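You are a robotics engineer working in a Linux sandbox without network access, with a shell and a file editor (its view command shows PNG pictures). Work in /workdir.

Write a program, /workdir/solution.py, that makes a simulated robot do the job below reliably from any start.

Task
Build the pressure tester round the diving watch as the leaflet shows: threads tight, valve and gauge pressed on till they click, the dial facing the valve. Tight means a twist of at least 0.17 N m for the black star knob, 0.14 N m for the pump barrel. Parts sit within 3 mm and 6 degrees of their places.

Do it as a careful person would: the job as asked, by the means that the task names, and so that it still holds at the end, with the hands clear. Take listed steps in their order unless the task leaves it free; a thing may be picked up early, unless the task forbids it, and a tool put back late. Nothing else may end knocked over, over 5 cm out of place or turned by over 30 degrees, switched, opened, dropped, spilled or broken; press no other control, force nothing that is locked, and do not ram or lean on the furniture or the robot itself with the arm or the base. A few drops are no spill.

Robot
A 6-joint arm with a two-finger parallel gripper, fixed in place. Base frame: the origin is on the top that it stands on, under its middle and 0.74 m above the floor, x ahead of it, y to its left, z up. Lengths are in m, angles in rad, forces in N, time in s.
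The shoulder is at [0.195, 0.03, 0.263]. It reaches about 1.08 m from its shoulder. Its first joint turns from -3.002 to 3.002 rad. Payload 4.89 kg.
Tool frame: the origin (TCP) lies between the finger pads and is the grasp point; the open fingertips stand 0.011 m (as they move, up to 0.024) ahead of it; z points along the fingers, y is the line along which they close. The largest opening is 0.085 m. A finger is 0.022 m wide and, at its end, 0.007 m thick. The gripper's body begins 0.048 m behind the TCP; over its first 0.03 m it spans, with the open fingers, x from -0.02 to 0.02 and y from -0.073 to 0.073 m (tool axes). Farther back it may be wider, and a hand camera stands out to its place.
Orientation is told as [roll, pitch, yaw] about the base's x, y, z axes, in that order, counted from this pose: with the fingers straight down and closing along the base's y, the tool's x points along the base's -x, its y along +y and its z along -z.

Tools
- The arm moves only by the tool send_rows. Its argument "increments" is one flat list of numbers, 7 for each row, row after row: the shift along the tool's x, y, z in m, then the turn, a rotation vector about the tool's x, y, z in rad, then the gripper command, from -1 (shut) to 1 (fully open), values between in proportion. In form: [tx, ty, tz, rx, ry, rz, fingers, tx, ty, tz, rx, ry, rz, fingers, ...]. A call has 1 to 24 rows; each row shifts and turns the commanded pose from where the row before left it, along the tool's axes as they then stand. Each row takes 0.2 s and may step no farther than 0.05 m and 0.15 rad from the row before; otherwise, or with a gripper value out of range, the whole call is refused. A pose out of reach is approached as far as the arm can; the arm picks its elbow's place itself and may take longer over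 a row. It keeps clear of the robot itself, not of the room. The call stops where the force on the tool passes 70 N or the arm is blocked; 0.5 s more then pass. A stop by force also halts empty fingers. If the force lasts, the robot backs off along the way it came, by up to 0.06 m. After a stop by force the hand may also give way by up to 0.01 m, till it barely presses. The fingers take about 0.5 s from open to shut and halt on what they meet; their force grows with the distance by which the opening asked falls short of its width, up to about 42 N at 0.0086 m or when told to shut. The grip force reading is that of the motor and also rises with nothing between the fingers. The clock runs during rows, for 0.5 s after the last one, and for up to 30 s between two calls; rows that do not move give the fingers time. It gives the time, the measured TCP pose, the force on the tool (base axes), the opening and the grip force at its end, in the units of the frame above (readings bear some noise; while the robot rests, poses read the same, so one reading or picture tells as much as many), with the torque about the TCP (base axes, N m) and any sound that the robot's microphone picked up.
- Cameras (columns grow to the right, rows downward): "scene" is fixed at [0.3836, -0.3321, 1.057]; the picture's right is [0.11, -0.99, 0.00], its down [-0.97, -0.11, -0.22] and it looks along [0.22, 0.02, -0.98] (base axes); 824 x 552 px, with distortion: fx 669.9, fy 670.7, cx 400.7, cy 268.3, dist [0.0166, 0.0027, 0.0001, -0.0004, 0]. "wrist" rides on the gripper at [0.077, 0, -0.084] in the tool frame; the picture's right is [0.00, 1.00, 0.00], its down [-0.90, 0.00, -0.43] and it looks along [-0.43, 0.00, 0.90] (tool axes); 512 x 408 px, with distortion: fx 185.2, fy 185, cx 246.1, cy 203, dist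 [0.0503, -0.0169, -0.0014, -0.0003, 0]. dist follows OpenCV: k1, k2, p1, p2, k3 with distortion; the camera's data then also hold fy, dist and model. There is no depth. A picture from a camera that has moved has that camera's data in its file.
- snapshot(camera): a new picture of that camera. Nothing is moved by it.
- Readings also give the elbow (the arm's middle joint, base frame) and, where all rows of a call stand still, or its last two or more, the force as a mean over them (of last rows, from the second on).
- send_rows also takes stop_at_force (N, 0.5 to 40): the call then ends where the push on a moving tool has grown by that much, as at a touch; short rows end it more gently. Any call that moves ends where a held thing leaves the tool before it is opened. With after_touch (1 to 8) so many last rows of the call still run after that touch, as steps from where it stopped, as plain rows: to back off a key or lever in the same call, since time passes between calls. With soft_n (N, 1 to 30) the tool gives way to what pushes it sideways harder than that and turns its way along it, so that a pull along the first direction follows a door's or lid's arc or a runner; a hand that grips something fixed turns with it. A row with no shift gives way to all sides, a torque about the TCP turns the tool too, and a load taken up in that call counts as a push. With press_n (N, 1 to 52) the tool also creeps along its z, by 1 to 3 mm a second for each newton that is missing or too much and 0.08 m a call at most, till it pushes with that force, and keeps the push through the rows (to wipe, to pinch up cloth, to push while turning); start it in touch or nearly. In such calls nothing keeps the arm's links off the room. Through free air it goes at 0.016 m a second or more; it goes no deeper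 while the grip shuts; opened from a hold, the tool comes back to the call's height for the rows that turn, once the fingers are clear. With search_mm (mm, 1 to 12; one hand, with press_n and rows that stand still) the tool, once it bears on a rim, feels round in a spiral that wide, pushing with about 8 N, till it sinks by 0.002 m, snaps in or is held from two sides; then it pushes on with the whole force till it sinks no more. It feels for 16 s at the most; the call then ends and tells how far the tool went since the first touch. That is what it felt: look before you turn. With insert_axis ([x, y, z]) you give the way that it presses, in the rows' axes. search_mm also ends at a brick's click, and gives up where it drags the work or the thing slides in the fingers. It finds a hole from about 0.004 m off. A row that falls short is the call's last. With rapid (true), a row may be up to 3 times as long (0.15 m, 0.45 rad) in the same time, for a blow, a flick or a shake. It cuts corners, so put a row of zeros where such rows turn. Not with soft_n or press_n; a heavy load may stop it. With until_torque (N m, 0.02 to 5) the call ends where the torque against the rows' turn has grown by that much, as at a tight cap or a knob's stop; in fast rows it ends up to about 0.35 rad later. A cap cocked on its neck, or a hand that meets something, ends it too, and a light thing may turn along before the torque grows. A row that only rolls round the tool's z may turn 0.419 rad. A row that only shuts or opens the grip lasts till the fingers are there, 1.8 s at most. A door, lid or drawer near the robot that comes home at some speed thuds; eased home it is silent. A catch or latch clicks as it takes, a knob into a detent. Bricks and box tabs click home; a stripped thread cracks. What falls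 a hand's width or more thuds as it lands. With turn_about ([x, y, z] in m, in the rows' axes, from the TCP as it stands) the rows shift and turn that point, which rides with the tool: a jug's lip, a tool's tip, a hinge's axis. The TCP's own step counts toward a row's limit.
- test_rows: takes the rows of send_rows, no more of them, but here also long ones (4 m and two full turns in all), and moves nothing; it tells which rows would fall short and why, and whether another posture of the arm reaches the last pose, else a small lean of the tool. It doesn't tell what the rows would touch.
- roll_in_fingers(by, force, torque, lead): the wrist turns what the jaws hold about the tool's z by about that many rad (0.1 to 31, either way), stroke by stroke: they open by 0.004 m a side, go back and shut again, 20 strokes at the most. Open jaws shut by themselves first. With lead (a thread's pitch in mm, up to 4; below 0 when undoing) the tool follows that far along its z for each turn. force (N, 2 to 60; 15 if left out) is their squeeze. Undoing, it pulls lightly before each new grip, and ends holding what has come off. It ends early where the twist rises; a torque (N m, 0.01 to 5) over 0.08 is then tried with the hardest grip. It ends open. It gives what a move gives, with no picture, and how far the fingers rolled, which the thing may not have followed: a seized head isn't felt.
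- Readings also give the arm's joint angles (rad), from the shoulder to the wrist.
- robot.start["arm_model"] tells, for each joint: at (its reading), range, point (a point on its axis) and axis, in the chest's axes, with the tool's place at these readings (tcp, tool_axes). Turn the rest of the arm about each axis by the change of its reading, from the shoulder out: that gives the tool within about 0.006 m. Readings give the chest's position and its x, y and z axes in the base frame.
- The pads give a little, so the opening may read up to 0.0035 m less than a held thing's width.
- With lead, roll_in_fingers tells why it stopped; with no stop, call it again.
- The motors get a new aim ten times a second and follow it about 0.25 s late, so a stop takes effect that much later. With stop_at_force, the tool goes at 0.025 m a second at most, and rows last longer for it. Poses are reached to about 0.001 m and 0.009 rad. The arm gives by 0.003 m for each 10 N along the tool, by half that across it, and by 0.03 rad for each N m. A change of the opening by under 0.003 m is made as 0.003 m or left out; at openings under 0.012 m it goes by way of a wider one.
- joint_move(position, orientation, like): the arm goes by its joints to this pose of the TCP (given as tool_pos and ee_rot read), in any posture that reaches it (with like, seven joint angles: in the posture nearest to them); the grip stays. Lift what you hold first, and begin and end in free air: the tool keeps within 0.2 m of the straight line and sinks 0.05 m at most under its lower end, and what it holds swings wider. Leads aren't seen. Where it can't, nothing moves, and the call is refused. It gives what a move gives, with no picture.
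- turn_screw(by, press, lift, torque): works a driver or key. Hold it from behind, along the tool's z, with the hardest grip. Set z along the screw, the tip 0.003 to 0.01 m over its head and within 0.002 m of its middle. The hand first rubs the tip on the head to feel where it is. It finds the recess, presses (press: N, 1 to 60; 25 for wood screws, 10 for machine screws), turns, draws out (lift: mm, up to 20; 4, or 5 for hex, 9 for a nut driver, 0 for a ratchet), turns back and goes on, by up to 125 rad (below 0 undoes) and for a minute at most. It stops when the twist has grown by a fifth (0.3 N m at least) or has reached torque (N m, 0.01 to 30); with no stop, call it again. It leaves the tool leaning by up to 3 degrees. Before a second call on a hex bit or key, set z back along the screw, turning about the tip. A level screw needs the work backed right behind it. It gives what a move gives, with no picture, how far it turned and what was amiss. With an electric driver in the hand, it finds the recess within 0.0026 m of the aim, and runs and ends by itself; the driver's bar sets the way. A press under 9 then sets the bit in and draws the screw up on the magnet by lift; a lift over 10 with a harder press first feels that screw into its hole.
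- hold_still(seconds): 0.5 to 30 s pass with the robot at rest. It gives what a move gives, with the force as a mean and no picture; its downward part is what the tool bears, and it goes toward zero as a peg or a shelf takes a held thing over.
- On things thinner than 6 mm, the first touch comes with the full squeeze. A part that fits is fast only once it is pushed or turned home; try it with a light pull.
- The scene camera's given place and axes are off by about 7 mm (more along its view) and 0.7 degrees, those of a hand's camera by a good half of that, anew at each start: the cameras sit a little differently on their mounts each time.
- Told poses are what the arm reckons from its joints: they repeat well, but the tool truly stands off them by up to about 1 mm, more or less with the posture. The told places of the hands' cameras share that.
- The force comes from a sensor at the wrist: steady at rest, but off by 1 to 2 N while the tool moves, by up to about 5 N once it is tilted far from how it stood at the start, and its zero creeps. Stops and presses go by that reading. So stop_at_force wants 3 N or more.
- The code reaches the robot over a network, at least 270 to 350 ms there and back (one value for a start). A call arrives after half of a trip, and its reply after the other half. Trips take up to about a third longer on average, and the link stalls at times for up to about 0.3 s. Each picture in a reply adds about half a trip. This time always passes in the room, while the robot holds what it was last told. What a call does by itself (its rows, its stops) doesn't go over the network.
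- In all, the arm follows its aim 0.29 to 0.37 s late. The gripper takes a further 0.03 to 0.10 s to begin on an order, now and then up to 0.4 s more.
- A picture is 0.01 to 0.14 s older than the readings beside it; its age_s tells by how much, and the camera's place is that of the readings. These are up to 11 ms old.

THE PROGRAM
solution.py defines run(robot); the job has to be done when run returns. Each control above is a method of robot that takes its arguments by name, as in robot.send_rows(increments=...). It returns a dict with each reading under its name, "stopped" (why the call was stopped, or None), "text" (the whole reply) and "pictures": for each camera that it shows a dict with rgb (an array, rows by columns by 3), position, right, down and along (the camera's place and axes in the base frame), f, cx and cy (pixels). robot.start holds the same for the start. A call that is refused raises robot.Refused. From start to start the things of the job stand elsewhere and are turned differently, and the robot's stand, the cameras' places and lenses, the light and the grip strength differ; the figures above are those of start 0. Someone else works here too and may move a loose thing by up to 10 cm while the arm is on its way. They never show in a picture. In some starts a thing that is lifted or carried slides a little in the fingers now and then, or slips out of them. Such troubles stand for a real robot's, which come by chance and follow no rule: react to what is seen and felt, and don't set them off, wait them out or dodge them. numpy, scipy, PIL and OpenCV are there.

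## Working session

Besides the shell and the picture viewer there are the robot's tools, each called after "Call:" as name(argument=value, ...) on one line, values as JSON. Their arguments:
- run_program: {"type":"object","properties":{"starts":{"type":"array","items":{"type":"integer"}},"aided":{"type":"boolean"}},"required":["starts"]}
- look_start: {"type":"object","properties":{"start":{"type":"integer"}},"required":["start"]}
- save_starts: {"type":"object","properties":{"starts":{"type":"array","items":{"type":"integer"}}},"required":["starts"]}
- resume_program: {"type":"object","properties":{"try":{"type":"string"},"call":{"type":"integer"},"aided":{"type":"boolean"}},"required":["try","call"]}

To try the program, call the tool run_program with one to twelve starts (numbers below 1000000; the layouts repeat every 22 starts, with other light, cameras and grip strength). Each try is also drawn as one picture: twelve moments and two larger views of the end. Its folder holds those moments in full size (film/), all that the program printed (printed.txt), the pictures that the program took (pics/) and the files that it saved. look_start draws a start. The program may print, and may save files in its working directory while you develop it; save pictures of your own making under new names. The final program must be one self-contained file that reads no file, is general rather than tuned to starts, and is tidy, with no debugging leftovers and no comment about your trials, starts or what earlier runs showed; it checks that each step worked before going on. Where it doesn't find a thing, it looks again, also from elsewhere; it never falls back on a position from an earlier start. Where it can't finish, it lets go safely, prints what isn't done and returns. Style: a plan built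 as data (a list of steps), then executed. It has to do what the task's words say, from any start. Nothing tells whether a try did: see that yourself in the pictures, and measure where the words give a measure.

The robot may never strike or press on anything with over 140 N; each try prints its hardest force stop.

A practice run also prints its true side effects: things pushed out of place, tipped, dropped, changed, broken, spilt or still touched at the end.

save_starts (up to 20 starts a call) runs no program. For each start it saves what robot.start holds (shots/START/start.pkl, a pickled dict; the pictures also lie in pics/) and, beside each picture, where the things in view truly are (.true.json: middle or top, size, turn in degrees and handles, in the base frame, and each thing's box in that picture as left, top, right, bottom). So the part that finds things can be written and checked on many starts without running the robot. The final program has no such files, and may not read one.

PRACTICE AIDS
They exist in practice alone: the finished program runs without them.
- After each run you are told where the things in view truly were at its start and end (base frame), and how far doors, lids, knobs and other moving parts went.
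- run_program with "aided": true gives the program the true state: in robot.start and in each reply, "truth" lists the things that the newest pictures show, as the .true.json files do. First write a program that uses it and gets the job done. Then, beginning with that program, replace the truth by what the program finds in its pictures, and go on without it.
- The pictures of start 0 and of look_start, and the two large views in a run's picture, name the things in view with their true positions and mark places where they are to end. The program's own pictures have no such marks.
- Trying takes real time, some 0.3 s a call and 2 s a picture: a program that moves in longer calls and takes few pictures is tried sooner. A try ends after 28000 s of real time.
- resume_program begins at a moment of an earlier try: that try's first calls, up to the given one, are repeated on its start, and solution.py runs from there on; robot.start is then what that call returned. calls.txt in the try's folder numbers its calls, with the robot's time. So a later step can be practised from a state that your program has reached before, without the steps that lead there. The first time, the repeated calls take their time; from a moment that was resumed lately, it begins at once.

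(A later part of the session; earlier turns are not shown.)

Call:
run_program(starts=[12,4,20], aided=true)

```text
start 12: the program ran to its end; ended at 106 s after 64 calls; force stops 0; side effects: none; picture: runs/005_start12/film.png
truly, at the start (base frame, m): tester base middle [0.247, -0.467, 0.067], turned -90.0 degrees; black seal ring middle [0.207, -0.185, 0.019], turned -86.0 degrees; watch stand middle [0.329, -0.253, 0.028], turned -29.0 degrees; diving watch middle [0.362, -0.348, 0.007], turned 5.0 degrees; clear cylinder middle [0.427, -0.179, 0.048], turned -142.0 degrees; orange lip seal middle [0.191, -0.294, 0.014], turned 134.0 degrees; chamber lid middle [0.199, -0.688, 0.025], turned -164.0 degrees; pump plunger middle [0.245, -0.799, 0.053], turned -176.0 degrees; black star knob middle [0.09, -0.503, 0.008], turned -132.0 degrees; black star knob middle [0.36, -0.563, 0.016], turned 2.0 degrees; black star knob middle [0.416, -0.396, 0.008], turned -107.0 degrees; pressure gauge middle [0.456, -0.809, 0.01], turned 132.0 degrees; red bleed valve middle [0.182, -0.803, 0.015], turned -34.0 degrees; pump barrel middle [0.091, -0.683, 0.017], turned 57.0 degrees; pressure tester leaflet middle [0.581, -0.48, 0.133], turned -90.0 degrees; seal board middle [0.305, -0.233, 0.01], turned -86.0 degrees
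truly, at the end (base frame, m): tester base middle [0.247, -0.467, 0.067], turned -90.0 degrees; watch stand middle [0.273, -0.256, 0.028], turned -18.0 degrees; diving watch middle [0.362, -0.348, 0.007], turned 5.0 degrees; orange lip seal middle [0.191, -0.294, 0.014], turned 134.0 degrees; chamber lid middle [0.199, -0.688, 0.025], turned -164.0 degrees; pump plunger middle [0.245, -0.799, 0.053], turned -176.0 degrees; black star knob middle [0.09, -0.503, 0.008], turned -132.0 degrees; black star knob middle [0.36, -0.563, 0.016], turned 2.0 degrees; black star knob middle [0.416, -0.396, 0.008], turned -107.0 degrees; pressure gauge middle [0.456, -0.809, 0.01], turned 132.0 degrees; pump barrel middle [0.091, -0.683, 0.017], turned 57.0 degrees; pump board middle [0.252, -0.736, 0.022], turned -90.0 degrees; mainspring barrel middle [0.208, -0.898, 0.029], turned -90.0 degrees; fourth wheel middle [0.288, -0.898, 0.029], turned -90.0 degrees; knob board middle [0.37, -0.531, 0.004], turned -86.0 degrees; centre wheel middle [0.208, -0.992, 0.029], turned -90.0 degrees
tester base
tester base
tester base
black seal ring
watch stand
diving watch
clear cylinder
orange lip seal
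chamber lid
chamber lid
chamber lid
pump plunger
black star knob
pressure gauge
red bleed valve
pump barrel

start 4: the program ran to its end; ended at 91 s after 64 calls; force stops 0; side effects: none; picture: runs/005_start4/film.png
truly, at the start (base frame, m): tester base middle [0.243, 0.578, 0.067], turned 45.0 degrees; black seal ring middle [0.095, 0.315, 0.019], turned 58.0 degrees; watch stand middle [-0.065, 0.346, 0.012], turned -25.0 degrees; diving watch middle [0.108, 0.6, 0.015], turned -91.0 degrees; clear cylinder middle [0.039, 0.506, 0.048], turned -89.0 degrees; orange lip seal middle [0.37, 0.515, 0.006], turned -130.0 degrees; chamber lid middle [0.311, 0.831, 0.025], turned -65.0 degrees; pump plunger middle [0.324, 0.973, 0.045], turned -154.0 degrees; black star knob middle [0.323, 0.417, 0.008], turned -44.0 degrees; black star knob middle [0.155, 0.672, 0.016], turned 130.0 degrees; black star knob middle [0.061, 0.693, 0.008], turned -39.0 degrees; pressure gauge middle [0.419, 0.614, 0.01], turned -164.0 degrees; red bleed valve middle [0.153, 0.778, 0.007], turned -69.0 degrees; pump barrel middle [0.546, 0.6, 0.013], turned -74.0 degrees; seal board middle [0.045, 0.412, 0.01], turned 58.0 degrees; knob board middle [0.128, 0.658, 0.004], turned 46.0 degrees
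truly, at the end (base frame, m): tester base middle [0.243, 0.578, 0.067], turned 45.0 degrees; black seal ring middle [0.095, 0.315, 0.019], turned 58.0 degrees; diving watch middle [0.108, 0.6, 0.015], turned -91.0 degrees; clear cylinder middle [0.039, 0.506, 0.048], turned -89.0 degrees; orange lip seal middle [0.37, 0.515, 0.006], turned -130.0 degrees; chamber lid middle [0.311, 0.831, 0.025], turned -65.0 degrees; pump plunger middle [0.324, 0.973, 0.045], turned -154.0 degrees; black star knob middle [0.323, 0.417, 0.008], turned -44.0 degrees; black star knob middle [0.155, 0.672, 0.016], turned 130.0 degrees; black star knob middle [0.061, 0.693, 0.008], turned -39.0 degrees; pressure gauge middle [0.419, 0.614, 0.01], turned -164.0 degrees; red bleed valve middle [0.153, 0.778, 0.007], turned -69.0 degrees; pump barrel middle [0.546, 0.6, 0.013], turned -74.0 degrees; pump board middle [0.336, 0.789, 0.022], turned 44.0 degrees; escape wheel middle [0.457, 0.955, 0.029], turned 45.0 degrees; fourth wheel middle [0.502, 0.909, 0.029], turned 45.0 degrees
tester base
tester base
tester base
black seal ring
watch stand
diving watch
clear cylinder
orange lip seal
chamber lid
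chamber lid
chamber lid
pump plunger
black star knob
pressure gauge
red bleed valve
pump barrel

start 20: the program ran to its end; ended at 106 s after 64 calls; force stops 0; side effects: none; picture: runs/005_start20/film.png
truly, at the start (base frame, m): tester base middle [0.237, -0.43, 0.067], turned -90.0 degrees; black seal ring middle [0.215, -0.132, 0.019], turned -86.0 degrees; watch stand middle [0.386, -0.23, 0.028], turned 133.0 degrees; diving watch middle [0.434, -0.115, 0.015], turned 25.0 degrees; clear cylinder middle [0.022, -0.298, 0.04], turned -156.0 degrees; orange lip seal middle [0.222, -0.233, 0.014], turned -86.0 degrees; chamber lid middle [0.378, -0.361, 0.025], turned 105.0 degrees; pump plunger middle [0.362, -0.603, 0.053], turned -159.0 degrees; black star knob middle [0.451, -0.514, 0.008], turned -24.0 degrees; black star knob middle [0.106, -0.377, 0.008], turned -179.0 degrees; black star knob middle [0.437, -0.456, 0.008], turned 150.0 degrees; pressure gauge middle [0.091, -0.583, 0.01], turned -139.0 degrees; red bleed valve middle [0.482, -0.692, 0.007], turned -92.0 degrees; pump barrel middle [0.368, -0.658, 0.021], turned -179.0 degrees; knob board middle [0.37, -0.43, 0.004], turned -90.0 degrees; pressure tester leaflet middle [0.581, -0.43, 0.133], turned -90.0 degrees
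truly, at the end (base frame, m): tester base middle [0.237, -0.43, 0.067], turned -90.0 degrees; black seal ring middle [0.215, -0.132, 0.019], turned -86.0 degrees; diving watch middle [0.434, -0.115, 0.015], turned 25.0 degrees; clear cylinder middle [0.022, -0.298, 0.04], turned -156.0 degrees; orange lip seal middle [0.222, -0.233, 0.014], turned -86.0 degrees; chamber lid middle [0.378, -0.361, 0.025], turned 105.0 degrees; pump plunger middle [0.348, -0.526, 0.019], turned 168.0 degrees; black star knob middle [0.451, -0.514, 0.008], turned -24.0 degrees; black star knob middle [0.106, -0.377, 0.008], turned -179.0 degrees; black star knob middle [0.437, -0.456, 0.008], turned 150.0 degrees; pressure gauge middle [0.091, -0.583, 0.01], turned -139.0 degrees; red bleed valve middle [0.482, -0.692, 0.007], turned -92.0 degrees; pump barrel middle [0.368, -0.658, 0.021], turned -179.0 degrees; pump board middle [0.305, -0.654, 0.022], turned -90.0 degrees; escape wheel middle [0.352, -0.848, 0.029], turned -90.0 degrees; ratchet wheel middle [0.412, -0.848, 0.014], turned -90.0 degrees
tester base
tester base
tester base
black seal ring
watch stand
diving watch
clear cylinder
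orange lip seal
chamber lid
chamber lid
chamber lid
pump plunger
black star knob
pressure gauge
red bleed valve
pump barrel
```

```bash
cd /workdir; ls -l --time-style=full-iso runs
```

```text
total 20
drwxr-xr-x 3 agent agent 4096 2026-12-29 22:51:43.006439154 +0000 003_start12
drwxr-xr-x 4 agent agent 4096 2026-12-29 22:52:16.110440550 +0000 004_start12
drwxr-xr-x 4 agent agent 4096 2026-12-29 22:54:17.498445670 +0000 005_start12
drwxr-xr-x 4 agent agent 4096 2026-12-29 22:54:20.714445806 +0000 005_start20
drwxr-xr-x 4 agent agent 4096 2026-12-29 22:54:12.074445441 +0000 005_start4
```

```bash
cd /workdir; cat > mont.py <<'EOF'
import cv2,numpy as np,glob,sys
def mont(ims,cols,out):
    h,w=ims[0].shape[:2]
    ims=list(ims)+[np.zeros_like(ims[0])]*((-len(ims))%cols)
    cv2.imwrite(out,np.vstack([np.hstack(ims[i:i+cols]) for i in range(0,len(ims),cols)]))
EOF
python3 -c "
from mont import *
f=sorted(glob.glob('runs/005_start12/pics/*wrist.png'))[1:]
ims=[cv2.resize(cv2.imread(x)[120:330,140:350],None,fx=2,fy=2,interpolation=cv2.INTER_CUBIC) for x in f]
mont(ims,4,'v/a.png')
"
```

```text
(no output)
```

View /workdir/v/a.png

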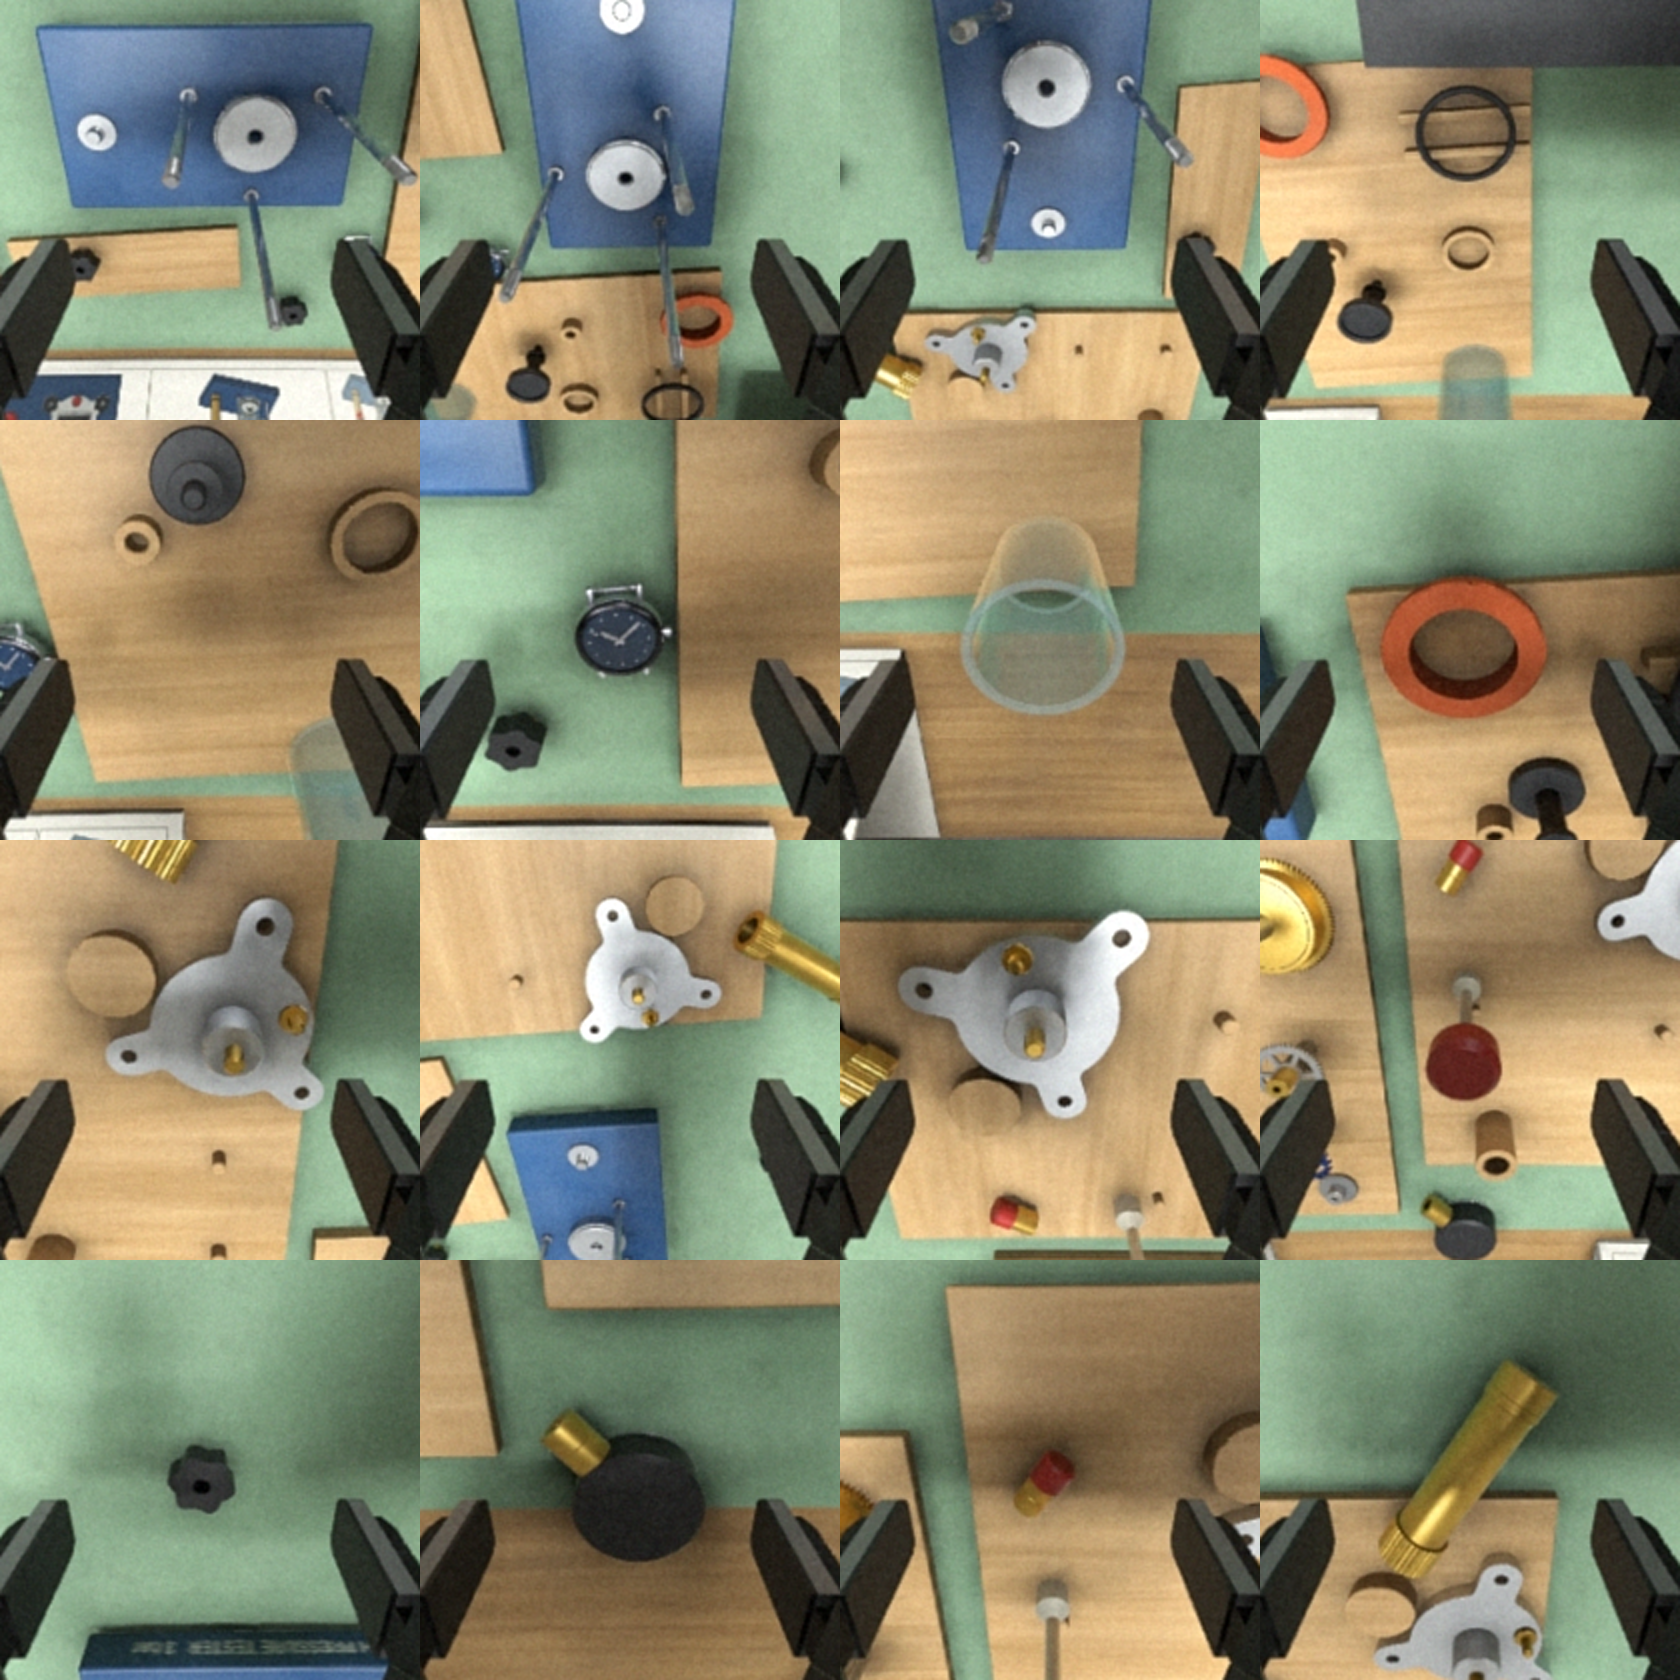

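```bash
cd /workdir
python3 -c "
import pickle,numpy as np
from scipy.spatial.transform import Rotation as Rot
R0=np.diag([-1.,1,-1])
np.set_printoptions(precision=4,suppress=True,linewidth=200)
for i in range(0,40,3):
    s=pickle.load(open(f'shots/{i}/start.pkl','rb'))
    R=Rot.from_euler('xyz',s['ee_rot']).as_matrix()@R0; p=np.array(s['tool_pos']); w=s['pictures']['wrist']; sc=s['pictures']['scene']
    print(i,p,np.round(s['ee_rot'],2),R.T@(w['position']-p),R.T@w['along'],w['f'],w['cx'],w['cy'],w['dist'][:2],w['rgb'].shape[:2],sc['position'],sc['f'],s['arm_model']['point'][0],s['chest position'])
"; cat runs/005_start12/calls.txt | tail -3
```

```text
0 [ 0.3169 -0.5375  0.2988] [-0.  0.  0.] [ 0.0779 -0.0007 -0.0844] [-0.4311  0.0007  0.9023] 185.2 246.1 203.0 [ 0.0503 -0.0169] (408, 512) [ 0.3836 -0.3321  1.057 ] 669.9 [0.06, 0.0, 0.0] [0.0, 0.0001, 0.263]
3 [-0.186  -0.7537  0.3538] [-0.  0.  0.] [ 0.076  -0.0006 -0.0844] [-0.4312  0.0024  0.9022] 185.2 246.1 203.0 [ 0.0503 -0.0169] (408, 512) [-0.1878 -0.7302  1.0385] 748.8 [0.06, 0.0, 0.0] [-0.0, 0.0002, 0.2629]
6 [ 0.1745 -0.436   0.2458] [ 0.  0. -0.] [ 0.0758  0.     -0.0846] [-0.4308 -0.001   0.9025] 185.2 246.1 203.0 [ 0.0503 -0.0169] (408, 512) [-0.2922 -0.6574  1.2924] 748.8 [0.06, 0.0, 0.0] [-0.0, 0.0001, 0.2629]
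9 [0.3052 0.5373 0.3438] [ 0. -0.  0.] [ 0.0768  0.0007 -0.0838] [-0.429  -0.0014  0.9034] 185.2 246.1 203.0 [ 0.0503 -0.0169] (408, 512) [ 0.8195 -0.2939  1.3978] 748.6 [0.06, 0.0, 0.0] [-0.0001, -0.0, 0.2629]
12 [ 0.5121 -0.2235  0.3341] [-0.  0.  0.] [ 0.0769  0.001  -0.0847] [-0.4303 -0.0019  0.9026] 185.2 246.1 203.0 [ 0.0503 -0.0169] (408, 512) [-0.081  -0.4694  1.0495] 748.8 [0.06, 0.0, 0.0] [0.0001, -0.0001, 0.263]
15 [-0.1489 -0.7617  0.3274] [0. 0. 0.] [ 0.0759  0.0003 -0.0848] [-0.431  -0.0008  0.9024] 185.2 246.1 203.0 [ 0.0503 -0.0169] (408, 512) [ 0.0539 -0.7904  1.0393] 689.0 [0.06, 0.0, 0.0] [-0.0001, -0.0, 0.2629]
18 [ 0.5174 -0.34    0.2967] [0. 0. 0.] [ 0.0763  0.0009 -0.0848] [-0.4307  0.0017  0.9025] 185.2 246.1 203.0 [ 0.0503 -0.0169] (408, 512) [-0.0382 -0.3863  0.9976] 595.6 [0.06, 0.0, 0.0] [-0.0, 0.0001, 0.2629]
21 [ 0.5661 -0.2661  0.2894] [0. 0. 0.] [ 0.0769 -0.0006 -0.0845] [-0.4296  0.0004  0.9031] 185.2 246.1 203.0 [ 0.0503 -0.0169] (408, 512) [-0.0555  0.119   0.7919] 646.7 [0.06, 0.0, 0.0] [-0.0001, 0.0001, 0.2631]
24 [ 0.204  -0.4191  0.2524] [0. 0. 0.] [ 0.0772 -0.001  -0.0847] [-0.4309 -0.0012  0.9024] 185.2 246.1 203.0 [ 0.0503 -0.0169] (408, 512) [ 0.4357 -0.3928  1.1322] 650.2 [0.06, 0.0, 0.0] [-0.0001, -0.0, 0.263]
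27 [-0.2502 -0.7343  0.434 ] [0. 0. 0.] [ 0.0775  0.001  -0.0845] [-0.4307 -0.0009  0.9024] 185.2 246.1 203.0 [ 0.0503 -0.0169] (408, 512) [-0.0287 -0.5395  1.1428] 657.0 [0.06, 0.0, 0.0] [-0.0, -0.0001, 0.263]
30 [ 0.3026 -0.4848  0.2504] [0. 0. 0.] [ 0.0774 -0.0001 -0.0847] [-0.43    0.0008  0.9029] 185.2 246.1 203.0 [ 0.0503 -0.0169] (408, 512) [ 0.2855 -0.4896  0.9996] 697.8 [0.06, 0.0, 0.0] [0.0, -0.0, 0.2632]
33 [ 0.466  -0.3382  0.2755] [ 0. -0. -0.] [ 0.0769 -0.0006 -0.0844] [-0.4297  0.0003  0.903 ] 185.2 246.1 203.0 [ 0.0503 -0.0169] (408, 512) [-0.0023 -0.5912  1.054 ] 748.8 [0.06, 0.0, 0.0] [-0.0, -0.0, 0.263]
36 [ 0.235  -0.504   0.3445] [0. 0. 0.] [ 0.0763  0.0008 -0.0848] [-0.431  -0.0001  0.9024] 185.2 246.1 203.0 [ 0.0503 -0.0169] (408, 512) [-0.0434 -1.1251  0.7436] 748.8 [0.06, 0.0, 0.0] [0.0, 0.0001, 0.263]
39 [ 0.4394 -0.267   0.2446] [0. 0. 0.] [ 0.0763  0.0007 -0.0844] [-0.4303  0.0004  0.9027] 185.2 246.1 203.0 [ 0.0503 -0.0169] (408, 512) [ 0.5374 -0.4873  1.0158] 517.9 [0.06, 0.0, 0.0] [-0.0001, -0.0001, 0.263]
62 103.6 s send_rows
63 105.3 s send_rows
64 105.7 s snapshot
```

View /workdir/runs/005_start20/film.png

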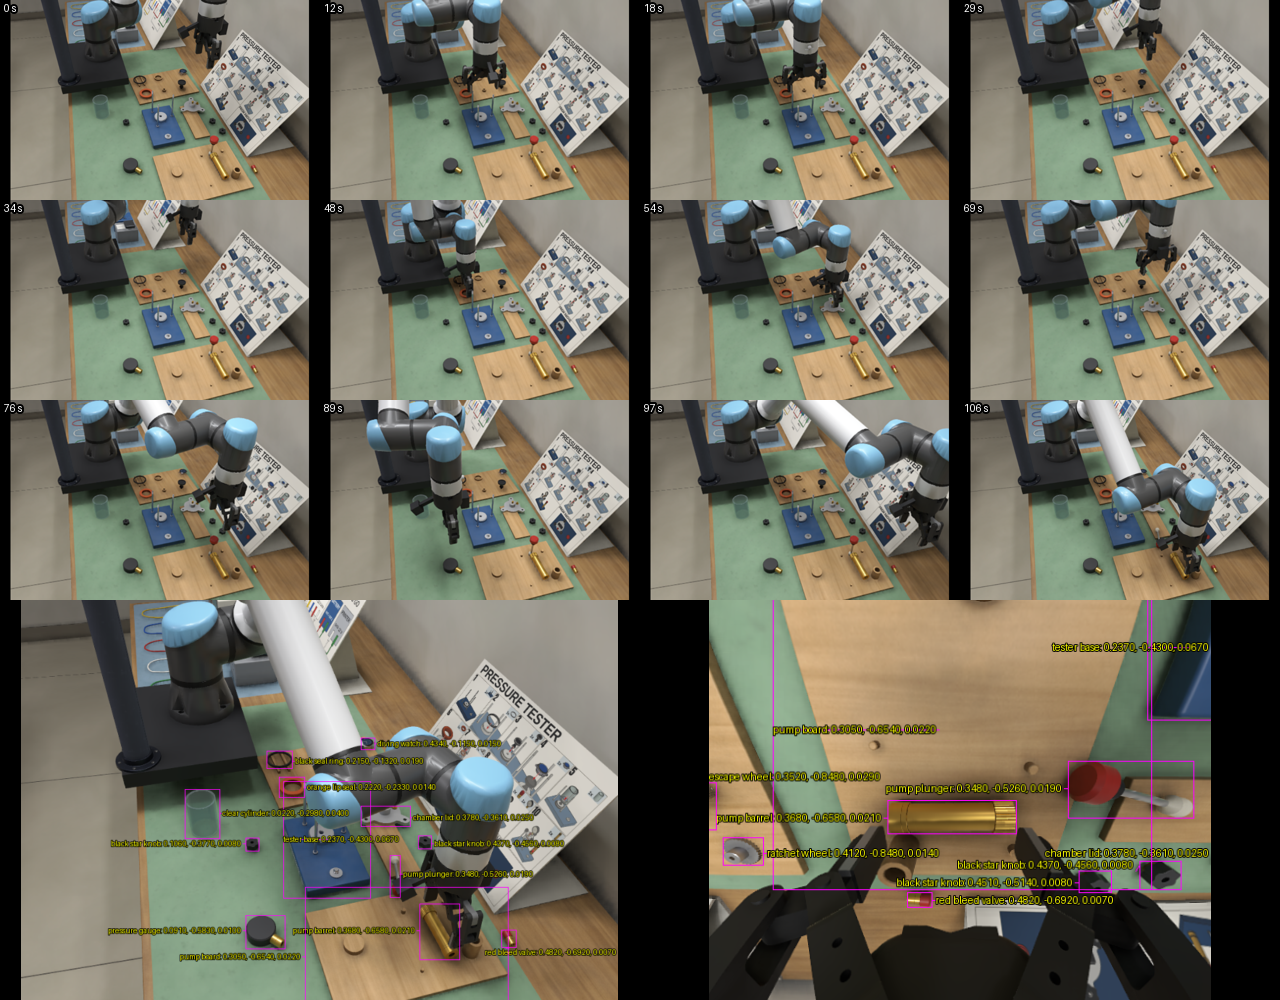

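```bash
cd /workdir; mkdir -p exp; cat > exp/head.py <<'EOF'
import numpy as np, cv2, pickle, time
from scipy.spatial.transform import Rotation as Rot
np.set_printoptions(precision=4,suppress=True,linewidth=200)
R0=np.diag([-1.,1,-1])
def rot(e): return Rot.from_euler('xyz',e).as_matrix()@R0
def eul(R): return Rot.from_matrix(R@R0).as_euler('xyz')
def unit(v): v=np.asarray(v,float); return v/np.linalg.norm(v)
def RV(v): return Rot.from_rotvec(v).as_matrix()
CP=np.array([0.077,0,-0.084]); CA=np.array([[0,-0.902,-0.431],[1,0,0],[0,-0.431,0.902]])
class A:
    def __init__(s,r): s.r=r; s.s=r.start; s.g=1.; s.log=[]; s.T={}; s.upd(r.start)
    def upd(s,r):
        for t in r.get('truth',[]):
            if t['name']!='black star knob' or t['name'] not in s.T: s.T[t['name']]=t
    def pose(s): return np.array(s.s['tool_pos']),rot(s.s['ee_rot'])
    def go(s,p,R=None,step=0.045,**k):
        p=np.asarray(p,float)
        p0,Ra=s.pose()
        if R is None: R=Ra
        rv=Rot.from_matrix(Ra.T@R).as_rotvec()
        n=max(1,int(np.ceil(max(np.linalg.norm(p-p0)/step,np.linalg.norm(rv)/0.14))))
        rows=[]
        for i in range(n):
            Ri=Ra@Rot.from_rotvec(rv*i/n).as_matrix()
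            rows.append(list(Ri.T@(p-p0)/n)+list(rv/n)+[s.g])
        for i in range(0,n,24):
            s.s=s.r.send_rows(increments=[float(x) for r in rows[i:i+24] for x in r],**k)
            if s.s['stopped']: print('stopped',s.s['stopped'],s.s['tool_pos'],s.s['wrist_force']); break
    def grip(s,w,n=1):
        s.g=float(np.clip(w/0.085*2-1,-1,1)); s.s=s.r.send_rows(increments=[0,0,0,0,0,0,s.g]*n)
        print('grip',w,s.s['opening'],s.s['gripper_force'],s.s['clock'])
    def up(s,z):
        p,R=s.pose(); s.go([p[0],p[1],z])
    def cam(s,c,target,down):
        a=unit(target-c); d=unit(down-a*(down@a)); r=np.cross(d,a)
        Rc=np.stack([r,d,a],1); R=Rc@CA.T; R=Rot.from_matrix(R).as_matrix()
        s.go(c-R@CP,R)
    def snap(s,cam,tag):
        r=s.r.snapshot(camera=cam); s.upd(r)
        s.log.append(dict(tag=tag,cam=cam,pic=r['pictures'][cam],state={k:v for k,v in s.s.items() if k not in('pictures',)},truth=r.get('truth'),keys=list(r)))
    def save(s): pickle.dump(dict(log=s.log,start=s.r.start),open('data.pkl','wb'))
EOF
cat exp/head.py > solution.py; cat >> solution.py <<'EOF'
def run(robot):
    a=A(robot); sc=robot.start['pictures']['scene']
    try:
        D=rot([0,0,0])
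        a.go([0.12,-0.5,0.3],D)
        a.go([0.03,-0.56,0.06],D)
        for w in (0.085,0.06,0.04,0.02,0.0):
            a.up(0.035); a.grip(w)
            a.go([0.03,-0.56,0.0],D,step=0.002,stop_at_force=4); print('touch',w,a.s['tool_pos'],a.s['wrist_force']); 
        print(a.s['text'])
        a.up(0.3); a.grip(0.085)
        def axes(z,x):
            z=unit(z); x=unit(x-z*(x@z)); return np.stack([x,np.cross(z,x),z],1)
        al=sc['along']; zt=np.array([0,-1.,0]); zt=unit(zt-al*(zt@al))
        side=np.cross(al,zt)
        P=sc['position']+al*0.5+zt*0.08
        Dm=rot([0,0,np.pi/2])
        def show(P):
            p,R=a.pose(); a.go([0.1,-0.55,0.35],rot([0,0,0.0]))
            a.go([0.1,-0.55,0.35],rot([0,0,-np.pi/2]))
        # hand: camera down
        a.go([0.1,-0.55,0.35],rot([0,0,-np.pi/2]))
        Rs=axes(zt,al)
        print(a.pose()[1],Rs)
        a.go(P,Rs)
        for w in (0.085,0.06,0.03,0.0):
            a.grip(w); a.snap('scene','hand%g'%w); a.snap('wrist','hand%g'%w)
        a.grip(0.06)
        a.go(P,Rs@RV([0,0,np.pi/2])); a.snap('scene','handside')
        a.go(P,Rs@RV([0,0,np.pi*0.98])); a.snap('scene','handtop')
        a.go(P,Rs@RV([0,0,np.pi/2])); a.go(P,Rs)
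        a.go([0.1,-0.55,0.35],rot([0,0,-np.pi/2]))
    finally: a.save()
EOF
```

```text
(no output)
```

Call:
run_program(starts=[12], aided=true)

```text
start 12: the program ran to its end; ended at 67 s after 41 calls; force stops 0; side effects: none; picture: runs/006_start12/film.png
truly, at the start (base frame, m): tester base middle [0.247, -0.467, 0.067], turned -90.0 degrees; black seal ring middle [0.207, -0.185, 0.019], turned -86.0 degrees; watch stand middle [0.329, -0.253, 0.028], turned -29.0 degrees; diving watch middle [0.362, -0.348, 0.007], turned 5.0 degrees; clear cylinder middle [0.427, -0.179, 0.048], turned -142.0 degrees; orange lip seal middle [0.191, -0.294, 0.014], turned 134.0 degrees; chamber lid middle [0.199, -0.688, 0.025], turned -164.0 degrees; pump plunger middle [0.245, -0.799, 0.053], turned -176.0 degrees; black star knob middle [0.09, -0.503, 0.008], turned -132.0 degrees; black star knob middle [0.36, -0.563, 0.016], turned 2.0 degrees; black star knob middle [0.416, -0.396, 0.008], turned -107.0 degrees; pressure gauge middle [0.456, -0.809, 0.01], turned 132.0 degrees; red bleed valve middle [0.182, -0.803, 0.015], turned -34.0 degrees; pump barrel middle [0.091, -0.683, 0.017], turned 57.0 degrees; pressure tester leaflet middle [0.581, -0.48, 0.133], turned -90.0 degrees; seal board middle [0.305, -0.233, 0.01], turned -86.0 degrees
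truly, at the end (base frame, m): tester base middle [0.247, -0.467, 0.067], turned -90.0 degrees; black seal ring middle [0.207, -0.185, 0.019], turned -86.0 degrees; watch stand middle [0.329, -0.253, 0.028], turned -29.0 degrees; diving watch middle [0.362, -0.348, 0.007], turned 5.0 degrees; clear cylinder middle [0.427, -0.179, 0.048], turned -142.0 degrees; orange lip seal middle [0.191, -0.294, 0.014], turned 134.0 degrees; chamber lid middle [0.199, -0.688, 0.025], turned -164.0 degrees; pump plunger middle [0.245, -0.799, 0.053], turned -176.0 degrees; black star knob middle [0.09, -0.503, 0.008], turned -132.0 degrees; black star knob middle [0.36, -0.563, 0.016], turned 2.0 degrees; black star knob middle [0.416, -0.396, 0.008], turned -107.0 degrees; pressure gauge middle [0.456, -0.809, 0.01], turned 132.0 degrees; red bleed valve middle [0.182, -0.803, 0.015], turned -34.0 degrees; pump barrel middle [0.091, -0.683, 0.017], turned 57.0 degrees; pump board middle [0.252, -0.736, 0.022], turned -90.0 degrees; knob board middle [0.37, -0.531, 0.004], turned -86.0 degrees
grip 0.085 0.0851 0.0 7.4
stopped stopped in row 15: the force on the tool changed by as much as was asked; the commanded pose now lies on the row's line, as far along as the tool got [0.0297, -0.5607, 0.0112] [0.0, -0.1, 1.7]
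touch 0.085 [0.0297, -0.5607, 0.0112] [0.0, -0.1, 1.7]
grip 0.06 0.0599 0.1 13.8
stopped stopped in row 11: the force on the tool changed by as much as was asked; the commanded pose now lies on the row's line, as far along as the tool got [0.0296, -0.5605, 0.0191] [0.3, -0.1, 0.8]
touch 0.06 [0.0296, -0.5605, 0.0191] [0.3, -0.1, 0.8]
grip 0.04 0.04 0.0 19.2
stopped stopped in row 8: the force on the tool changed by as much as was asked; the commanded pose now lies on the row's line, as far along as the tool got [0.0298, -0.5603, 0.0227] [-0.2, -0.2, 0.8]
touch 0.04 [0.0298, -0.5603, 0.0227] [-0.2, -0.2, 0.8]
grip 0.02 0.0199 0.0 24.3
stopped stopped in row 8: the force on the tool changed by as much as was asked; the commanded pose now lies on the row's line, as far along as the tool got [0.0296, -0.5606, 0.0248] [-0.5, 0.0, 1.0]
touch 0.02 [0.0296, -0.5606, 0.0248] [-0.5, 0.0, 1.0]
grip 0.0 0.0 30.4 29.2
stopped stopped in row 8: the force on the tool changed by as much as was asked; the commanded pose now lies on the row's line, as far along as the tool got [0.0292, -0.5601, 0.0242] [0.2, 0.0, 1.0]
touch 0.0 [0.0292, -0.5601, 0.0242] [0.2, 0.0, 1.0]
clock: 31.7
tool_pos: [0.0292, -0.5601, 0.0242]
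ee_rot: [0.003, 0.0, 0.004]
wrist_force: [0.2, 0.0, 1.0]
torque: [0.02, 0.0, 0.02]
opening: 0.0
gripper_force: 30.1
joint angles: [-1.866, 0.63, 0.0, 1.99, 2.616, 1.573, -1.869]
elbow: [-0.006, -0.241, 0.6071]
joints allow a turn about the tool's z of: [4.887, -1.047]
chest position: [0.0001, -0.0001, 0.263]
chest axes: [[1.0, 0.0, 0.0], [0.0, 1.0, 0.0], [0.0, 0.0, 1.0]]
stopped in row 8: the force on the tool changed by as much as was asked; the commanded pose now lies on the row's line, as far along as the tool got
grip 0.085 0.0851 0.1 35.7
[[ 0.0002  1.     -0.003 ]
 [ 1.     -0.0002 -0.001 ]
 [-0.001  -0.003  -1.    ]] [[ 0.3185  0.9479 -0.0032]
 [-0.0101  0.     -0.9999]
 [-0.9479  0.3185  0.0096]]
grip 0.085 0.0851 0.0 42.4
grip 0.06 0.0605 0.0 44.9
grip 0.03 0.0305 0.0 47.3
grip 0.0 0.0 29.5 49.7
grip 0.06 0.0608 0.1 52.1
```

```bash
cd /workdir; python3 -c "
import pickle,numpy as np,cv2
from mont import mont
from scipy.spatial.transform import Rotation as Rot
R0=np.diag([-1.,1,-1])
d=pickle.load(open('runs/006_start12/data.pkl','rb'))
out=[]
for e in d['log']:
    if e['cam']!='scene' or e['tag'] in('hand0.03',): continue
    P=e['pic']; s=e['state']; R=Rot.from_euler('xyz',s['ee_rot']).as_matrix()@R0; p=np.array(s['tool_pos'])
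    ax=np.array([0,1.,0]) if 'side' not in e['tag'] else np.array([1.,0,0])
    u,v=np.meshgrid(np.arange(-0.26,0.04,0.0004),np.arange(-0.12,0.12,0.0005)*1.0)
    u,v=np.meshgrid(np.arange(-0.28,0.04,0.0004),np.arange(-0.12,0.12,0.0004))
    X=p+(u[...,None]*np.array([0,0,1.])+v[...,None]*ax)@R.T
    C=(X-P['position'])@np.stack([P['right'],P['down'],P['along']],1)
    x=C[...,0]/C[...,2]; y=C[...,1]/C[...,2]; r2=x*x+y*y; k=1+P['dist'][0]*r2+P['dist'][1]*r2*r2
    im=cv2.remap(P['rgb'][...,::-1],(x*k*P['f']+P['cx']).astype('f4'),(y*k*P['fy']+P['cy']).astype('f4'),cv2.INTER_CUBIC)
    im=(255*(im/255.)**0.6).astype('u1').copy()
    for a in range(-280,40,20):
        cv2.line(im,(int((a+280)/0.4),0),(int((a+280)/0.4),600),(0,255,255) if a==0 else (255,200,0),1); cv2.putText(im,str(a),(int((a+280)/0.4),12),0,0.4,(0,0,255),1)
    for a in range(-120,120,20):
        cv2.line(im,(0,int((a+120)/0.4)),(800,int((a+120)/0.4)),(0,255,255) if a==0 else (255,200,0),1); cv2.putText(im,str(a),(0,int((a+120)/0.4)),0,0.4,(0,0,255),1)
    out.append(im); print(e['tag'],e['keys'])
mont([out[0],out[1],out[2],out[3]],2,'v/a.png')
"
```

```text
hand0.085 ['stopped', 'text', 'taken', 'truth', 'pictures']
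hand0.06 ['stopped', 'text', 'taken', 'truth', 'pictures']
hand0 ['stopped', 'text', 'taken', 'truth', 'pictures']
handside ['stopped', 'text', 'taken', 'truth', 'pictures']
handtop ['stopped', 'text', 'taken', 'truth', 'pictures']
```

View /workdir/v/a.png

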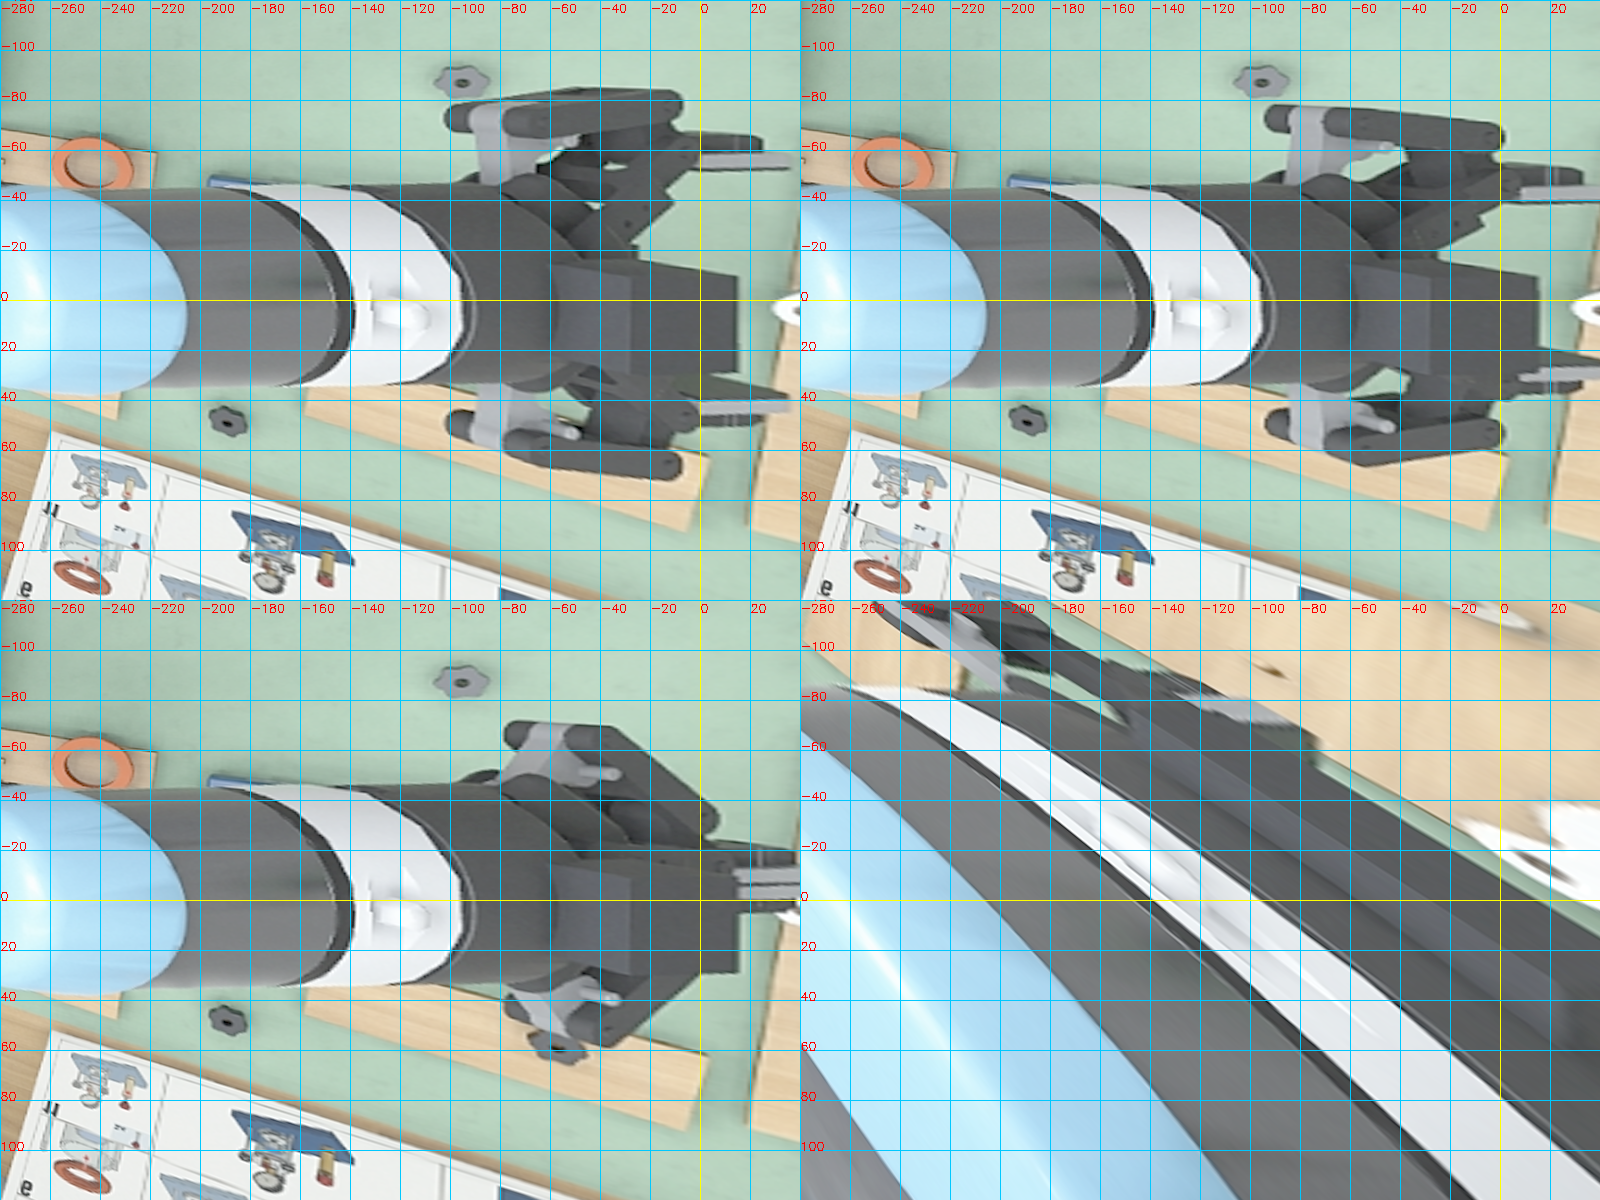

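```bash
cd /workdir; python3 -c "
import pickle,numpy as np,cv2
d=pickle.load(open('runs/006_start12/data.pkl','rb'))
for e in d['log']:
    if e['cam']=='scene' and e['tag'] in ('hand0.085','handside','handtop'): print(e['state']['text'],'\n')
print(d['start']['pictures']['scene']['along'])
"; sed -n 22,45p runs/006_start12/calls.txt
```

```text
clock: 42.4
tool_pos: [0.0904, -0.5519, 0.4443]
ee_rot: [0.164, -0.655, -1.733]
wrist_force: [0.0, 0.2, -0.9]
mean force: [-0.17, 0.12, -0.75]
torque: [-0.16, 0.01, 0.01]
opening: 0.0851
gripper_force: 0.0
joint angles: [-1.874, -0.187, 0.0, 2.032, 2.475, 1.321, -0.115]
elbow: [0.09, 0.073, 0.6812]
joints allow a turn about the tool's z of: [3.142, -2.793]
chest position: [0.0001, -0.0001, 0.263]
chest axes: [[1.0, 0.0, 0.0], [0.0, 1.0, 0.0], [0.0, 0.0, 1.0]] 

clock: 53.3
tool_pos: [0.0904, -0.552, 0.4449]
ee_rot: [0.164, -0.655, -1.733]
wrist_force: [0.2, -0.2, -1.2]
torque: [-0.14, 0.04, -0.03]
opening: 0.0608
gripper_force: 0.0
joint angles: [-1.874, -0.187, 0.0, 2.03, 2.473, 1.321, -0.115]
elbow: [0.09, 0.073, 0.6812]
out of reach, approached as far as the arm can: row 1 (row 1: the arm would meet the robot's body; short by 0.009 m and 0.14 rad)
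joints allow a turn about the tool's z of: [3.142, -2.793]
chest position: [0.0001, -0.0001, 0.263]
chest axes: [[1.0, 0.0, 0.0], [0.0, 1.0, 0.0], [0.0, 0.0, 1.0]] 

clock: 58.9
tool_pos: [0.0784, -0.5543, 0.5662]
ee_rot: [-1.529, 1.096, -0.07]
wrist_force: [-0.1, -0.5, -0.6]
torque: [-0.16, 0.03, 0.0]
opening: 0.0608
gripper_force: 0.0
joint angles: [-1.868, -0.101, 0.0, 2.251, 3.702, 1.382, -2.672]
elbow: [0.079, 0.0389, 0.6861]
out of reach, approached as far as the arm can: row 21 (row 21: the arm would meet the robot's body; short by 0.004 m and 0.087 rad)
joints allow a turn about the tool's z of: [5.585, -0.349]
chest position: [0.0001, -0.0001, 0.263]
chest axes: [[1.0, 0.0, 0.0], [0.0, 1.0, 0.0], [0.0, 0.0, 1.0]] 

[ 0.3185 -0.0101 -0.9479]
22 42.4 s send_rows
23 42.7 s snapshot
24 43.2 s snapshot
25 44.9 s send_rows
26 45.3 s snapshot
27 45.8 s snapshot
28 47.3 s send_rows
29 47.6 s snapshot
30 48.2 s snapshot
31 49.7 s send_rows
32 50.0 s snapshot
33 50.5 s snapshot
34 52.1 s send_rows
35 53.3 s send_rows
36 53.6 s snapshot
37 58.9 s send_rows
38 59.2 s snapshot
39 60.5 s send_rows
40 61.6 s send_rows
41 66.6 s send_rows
```

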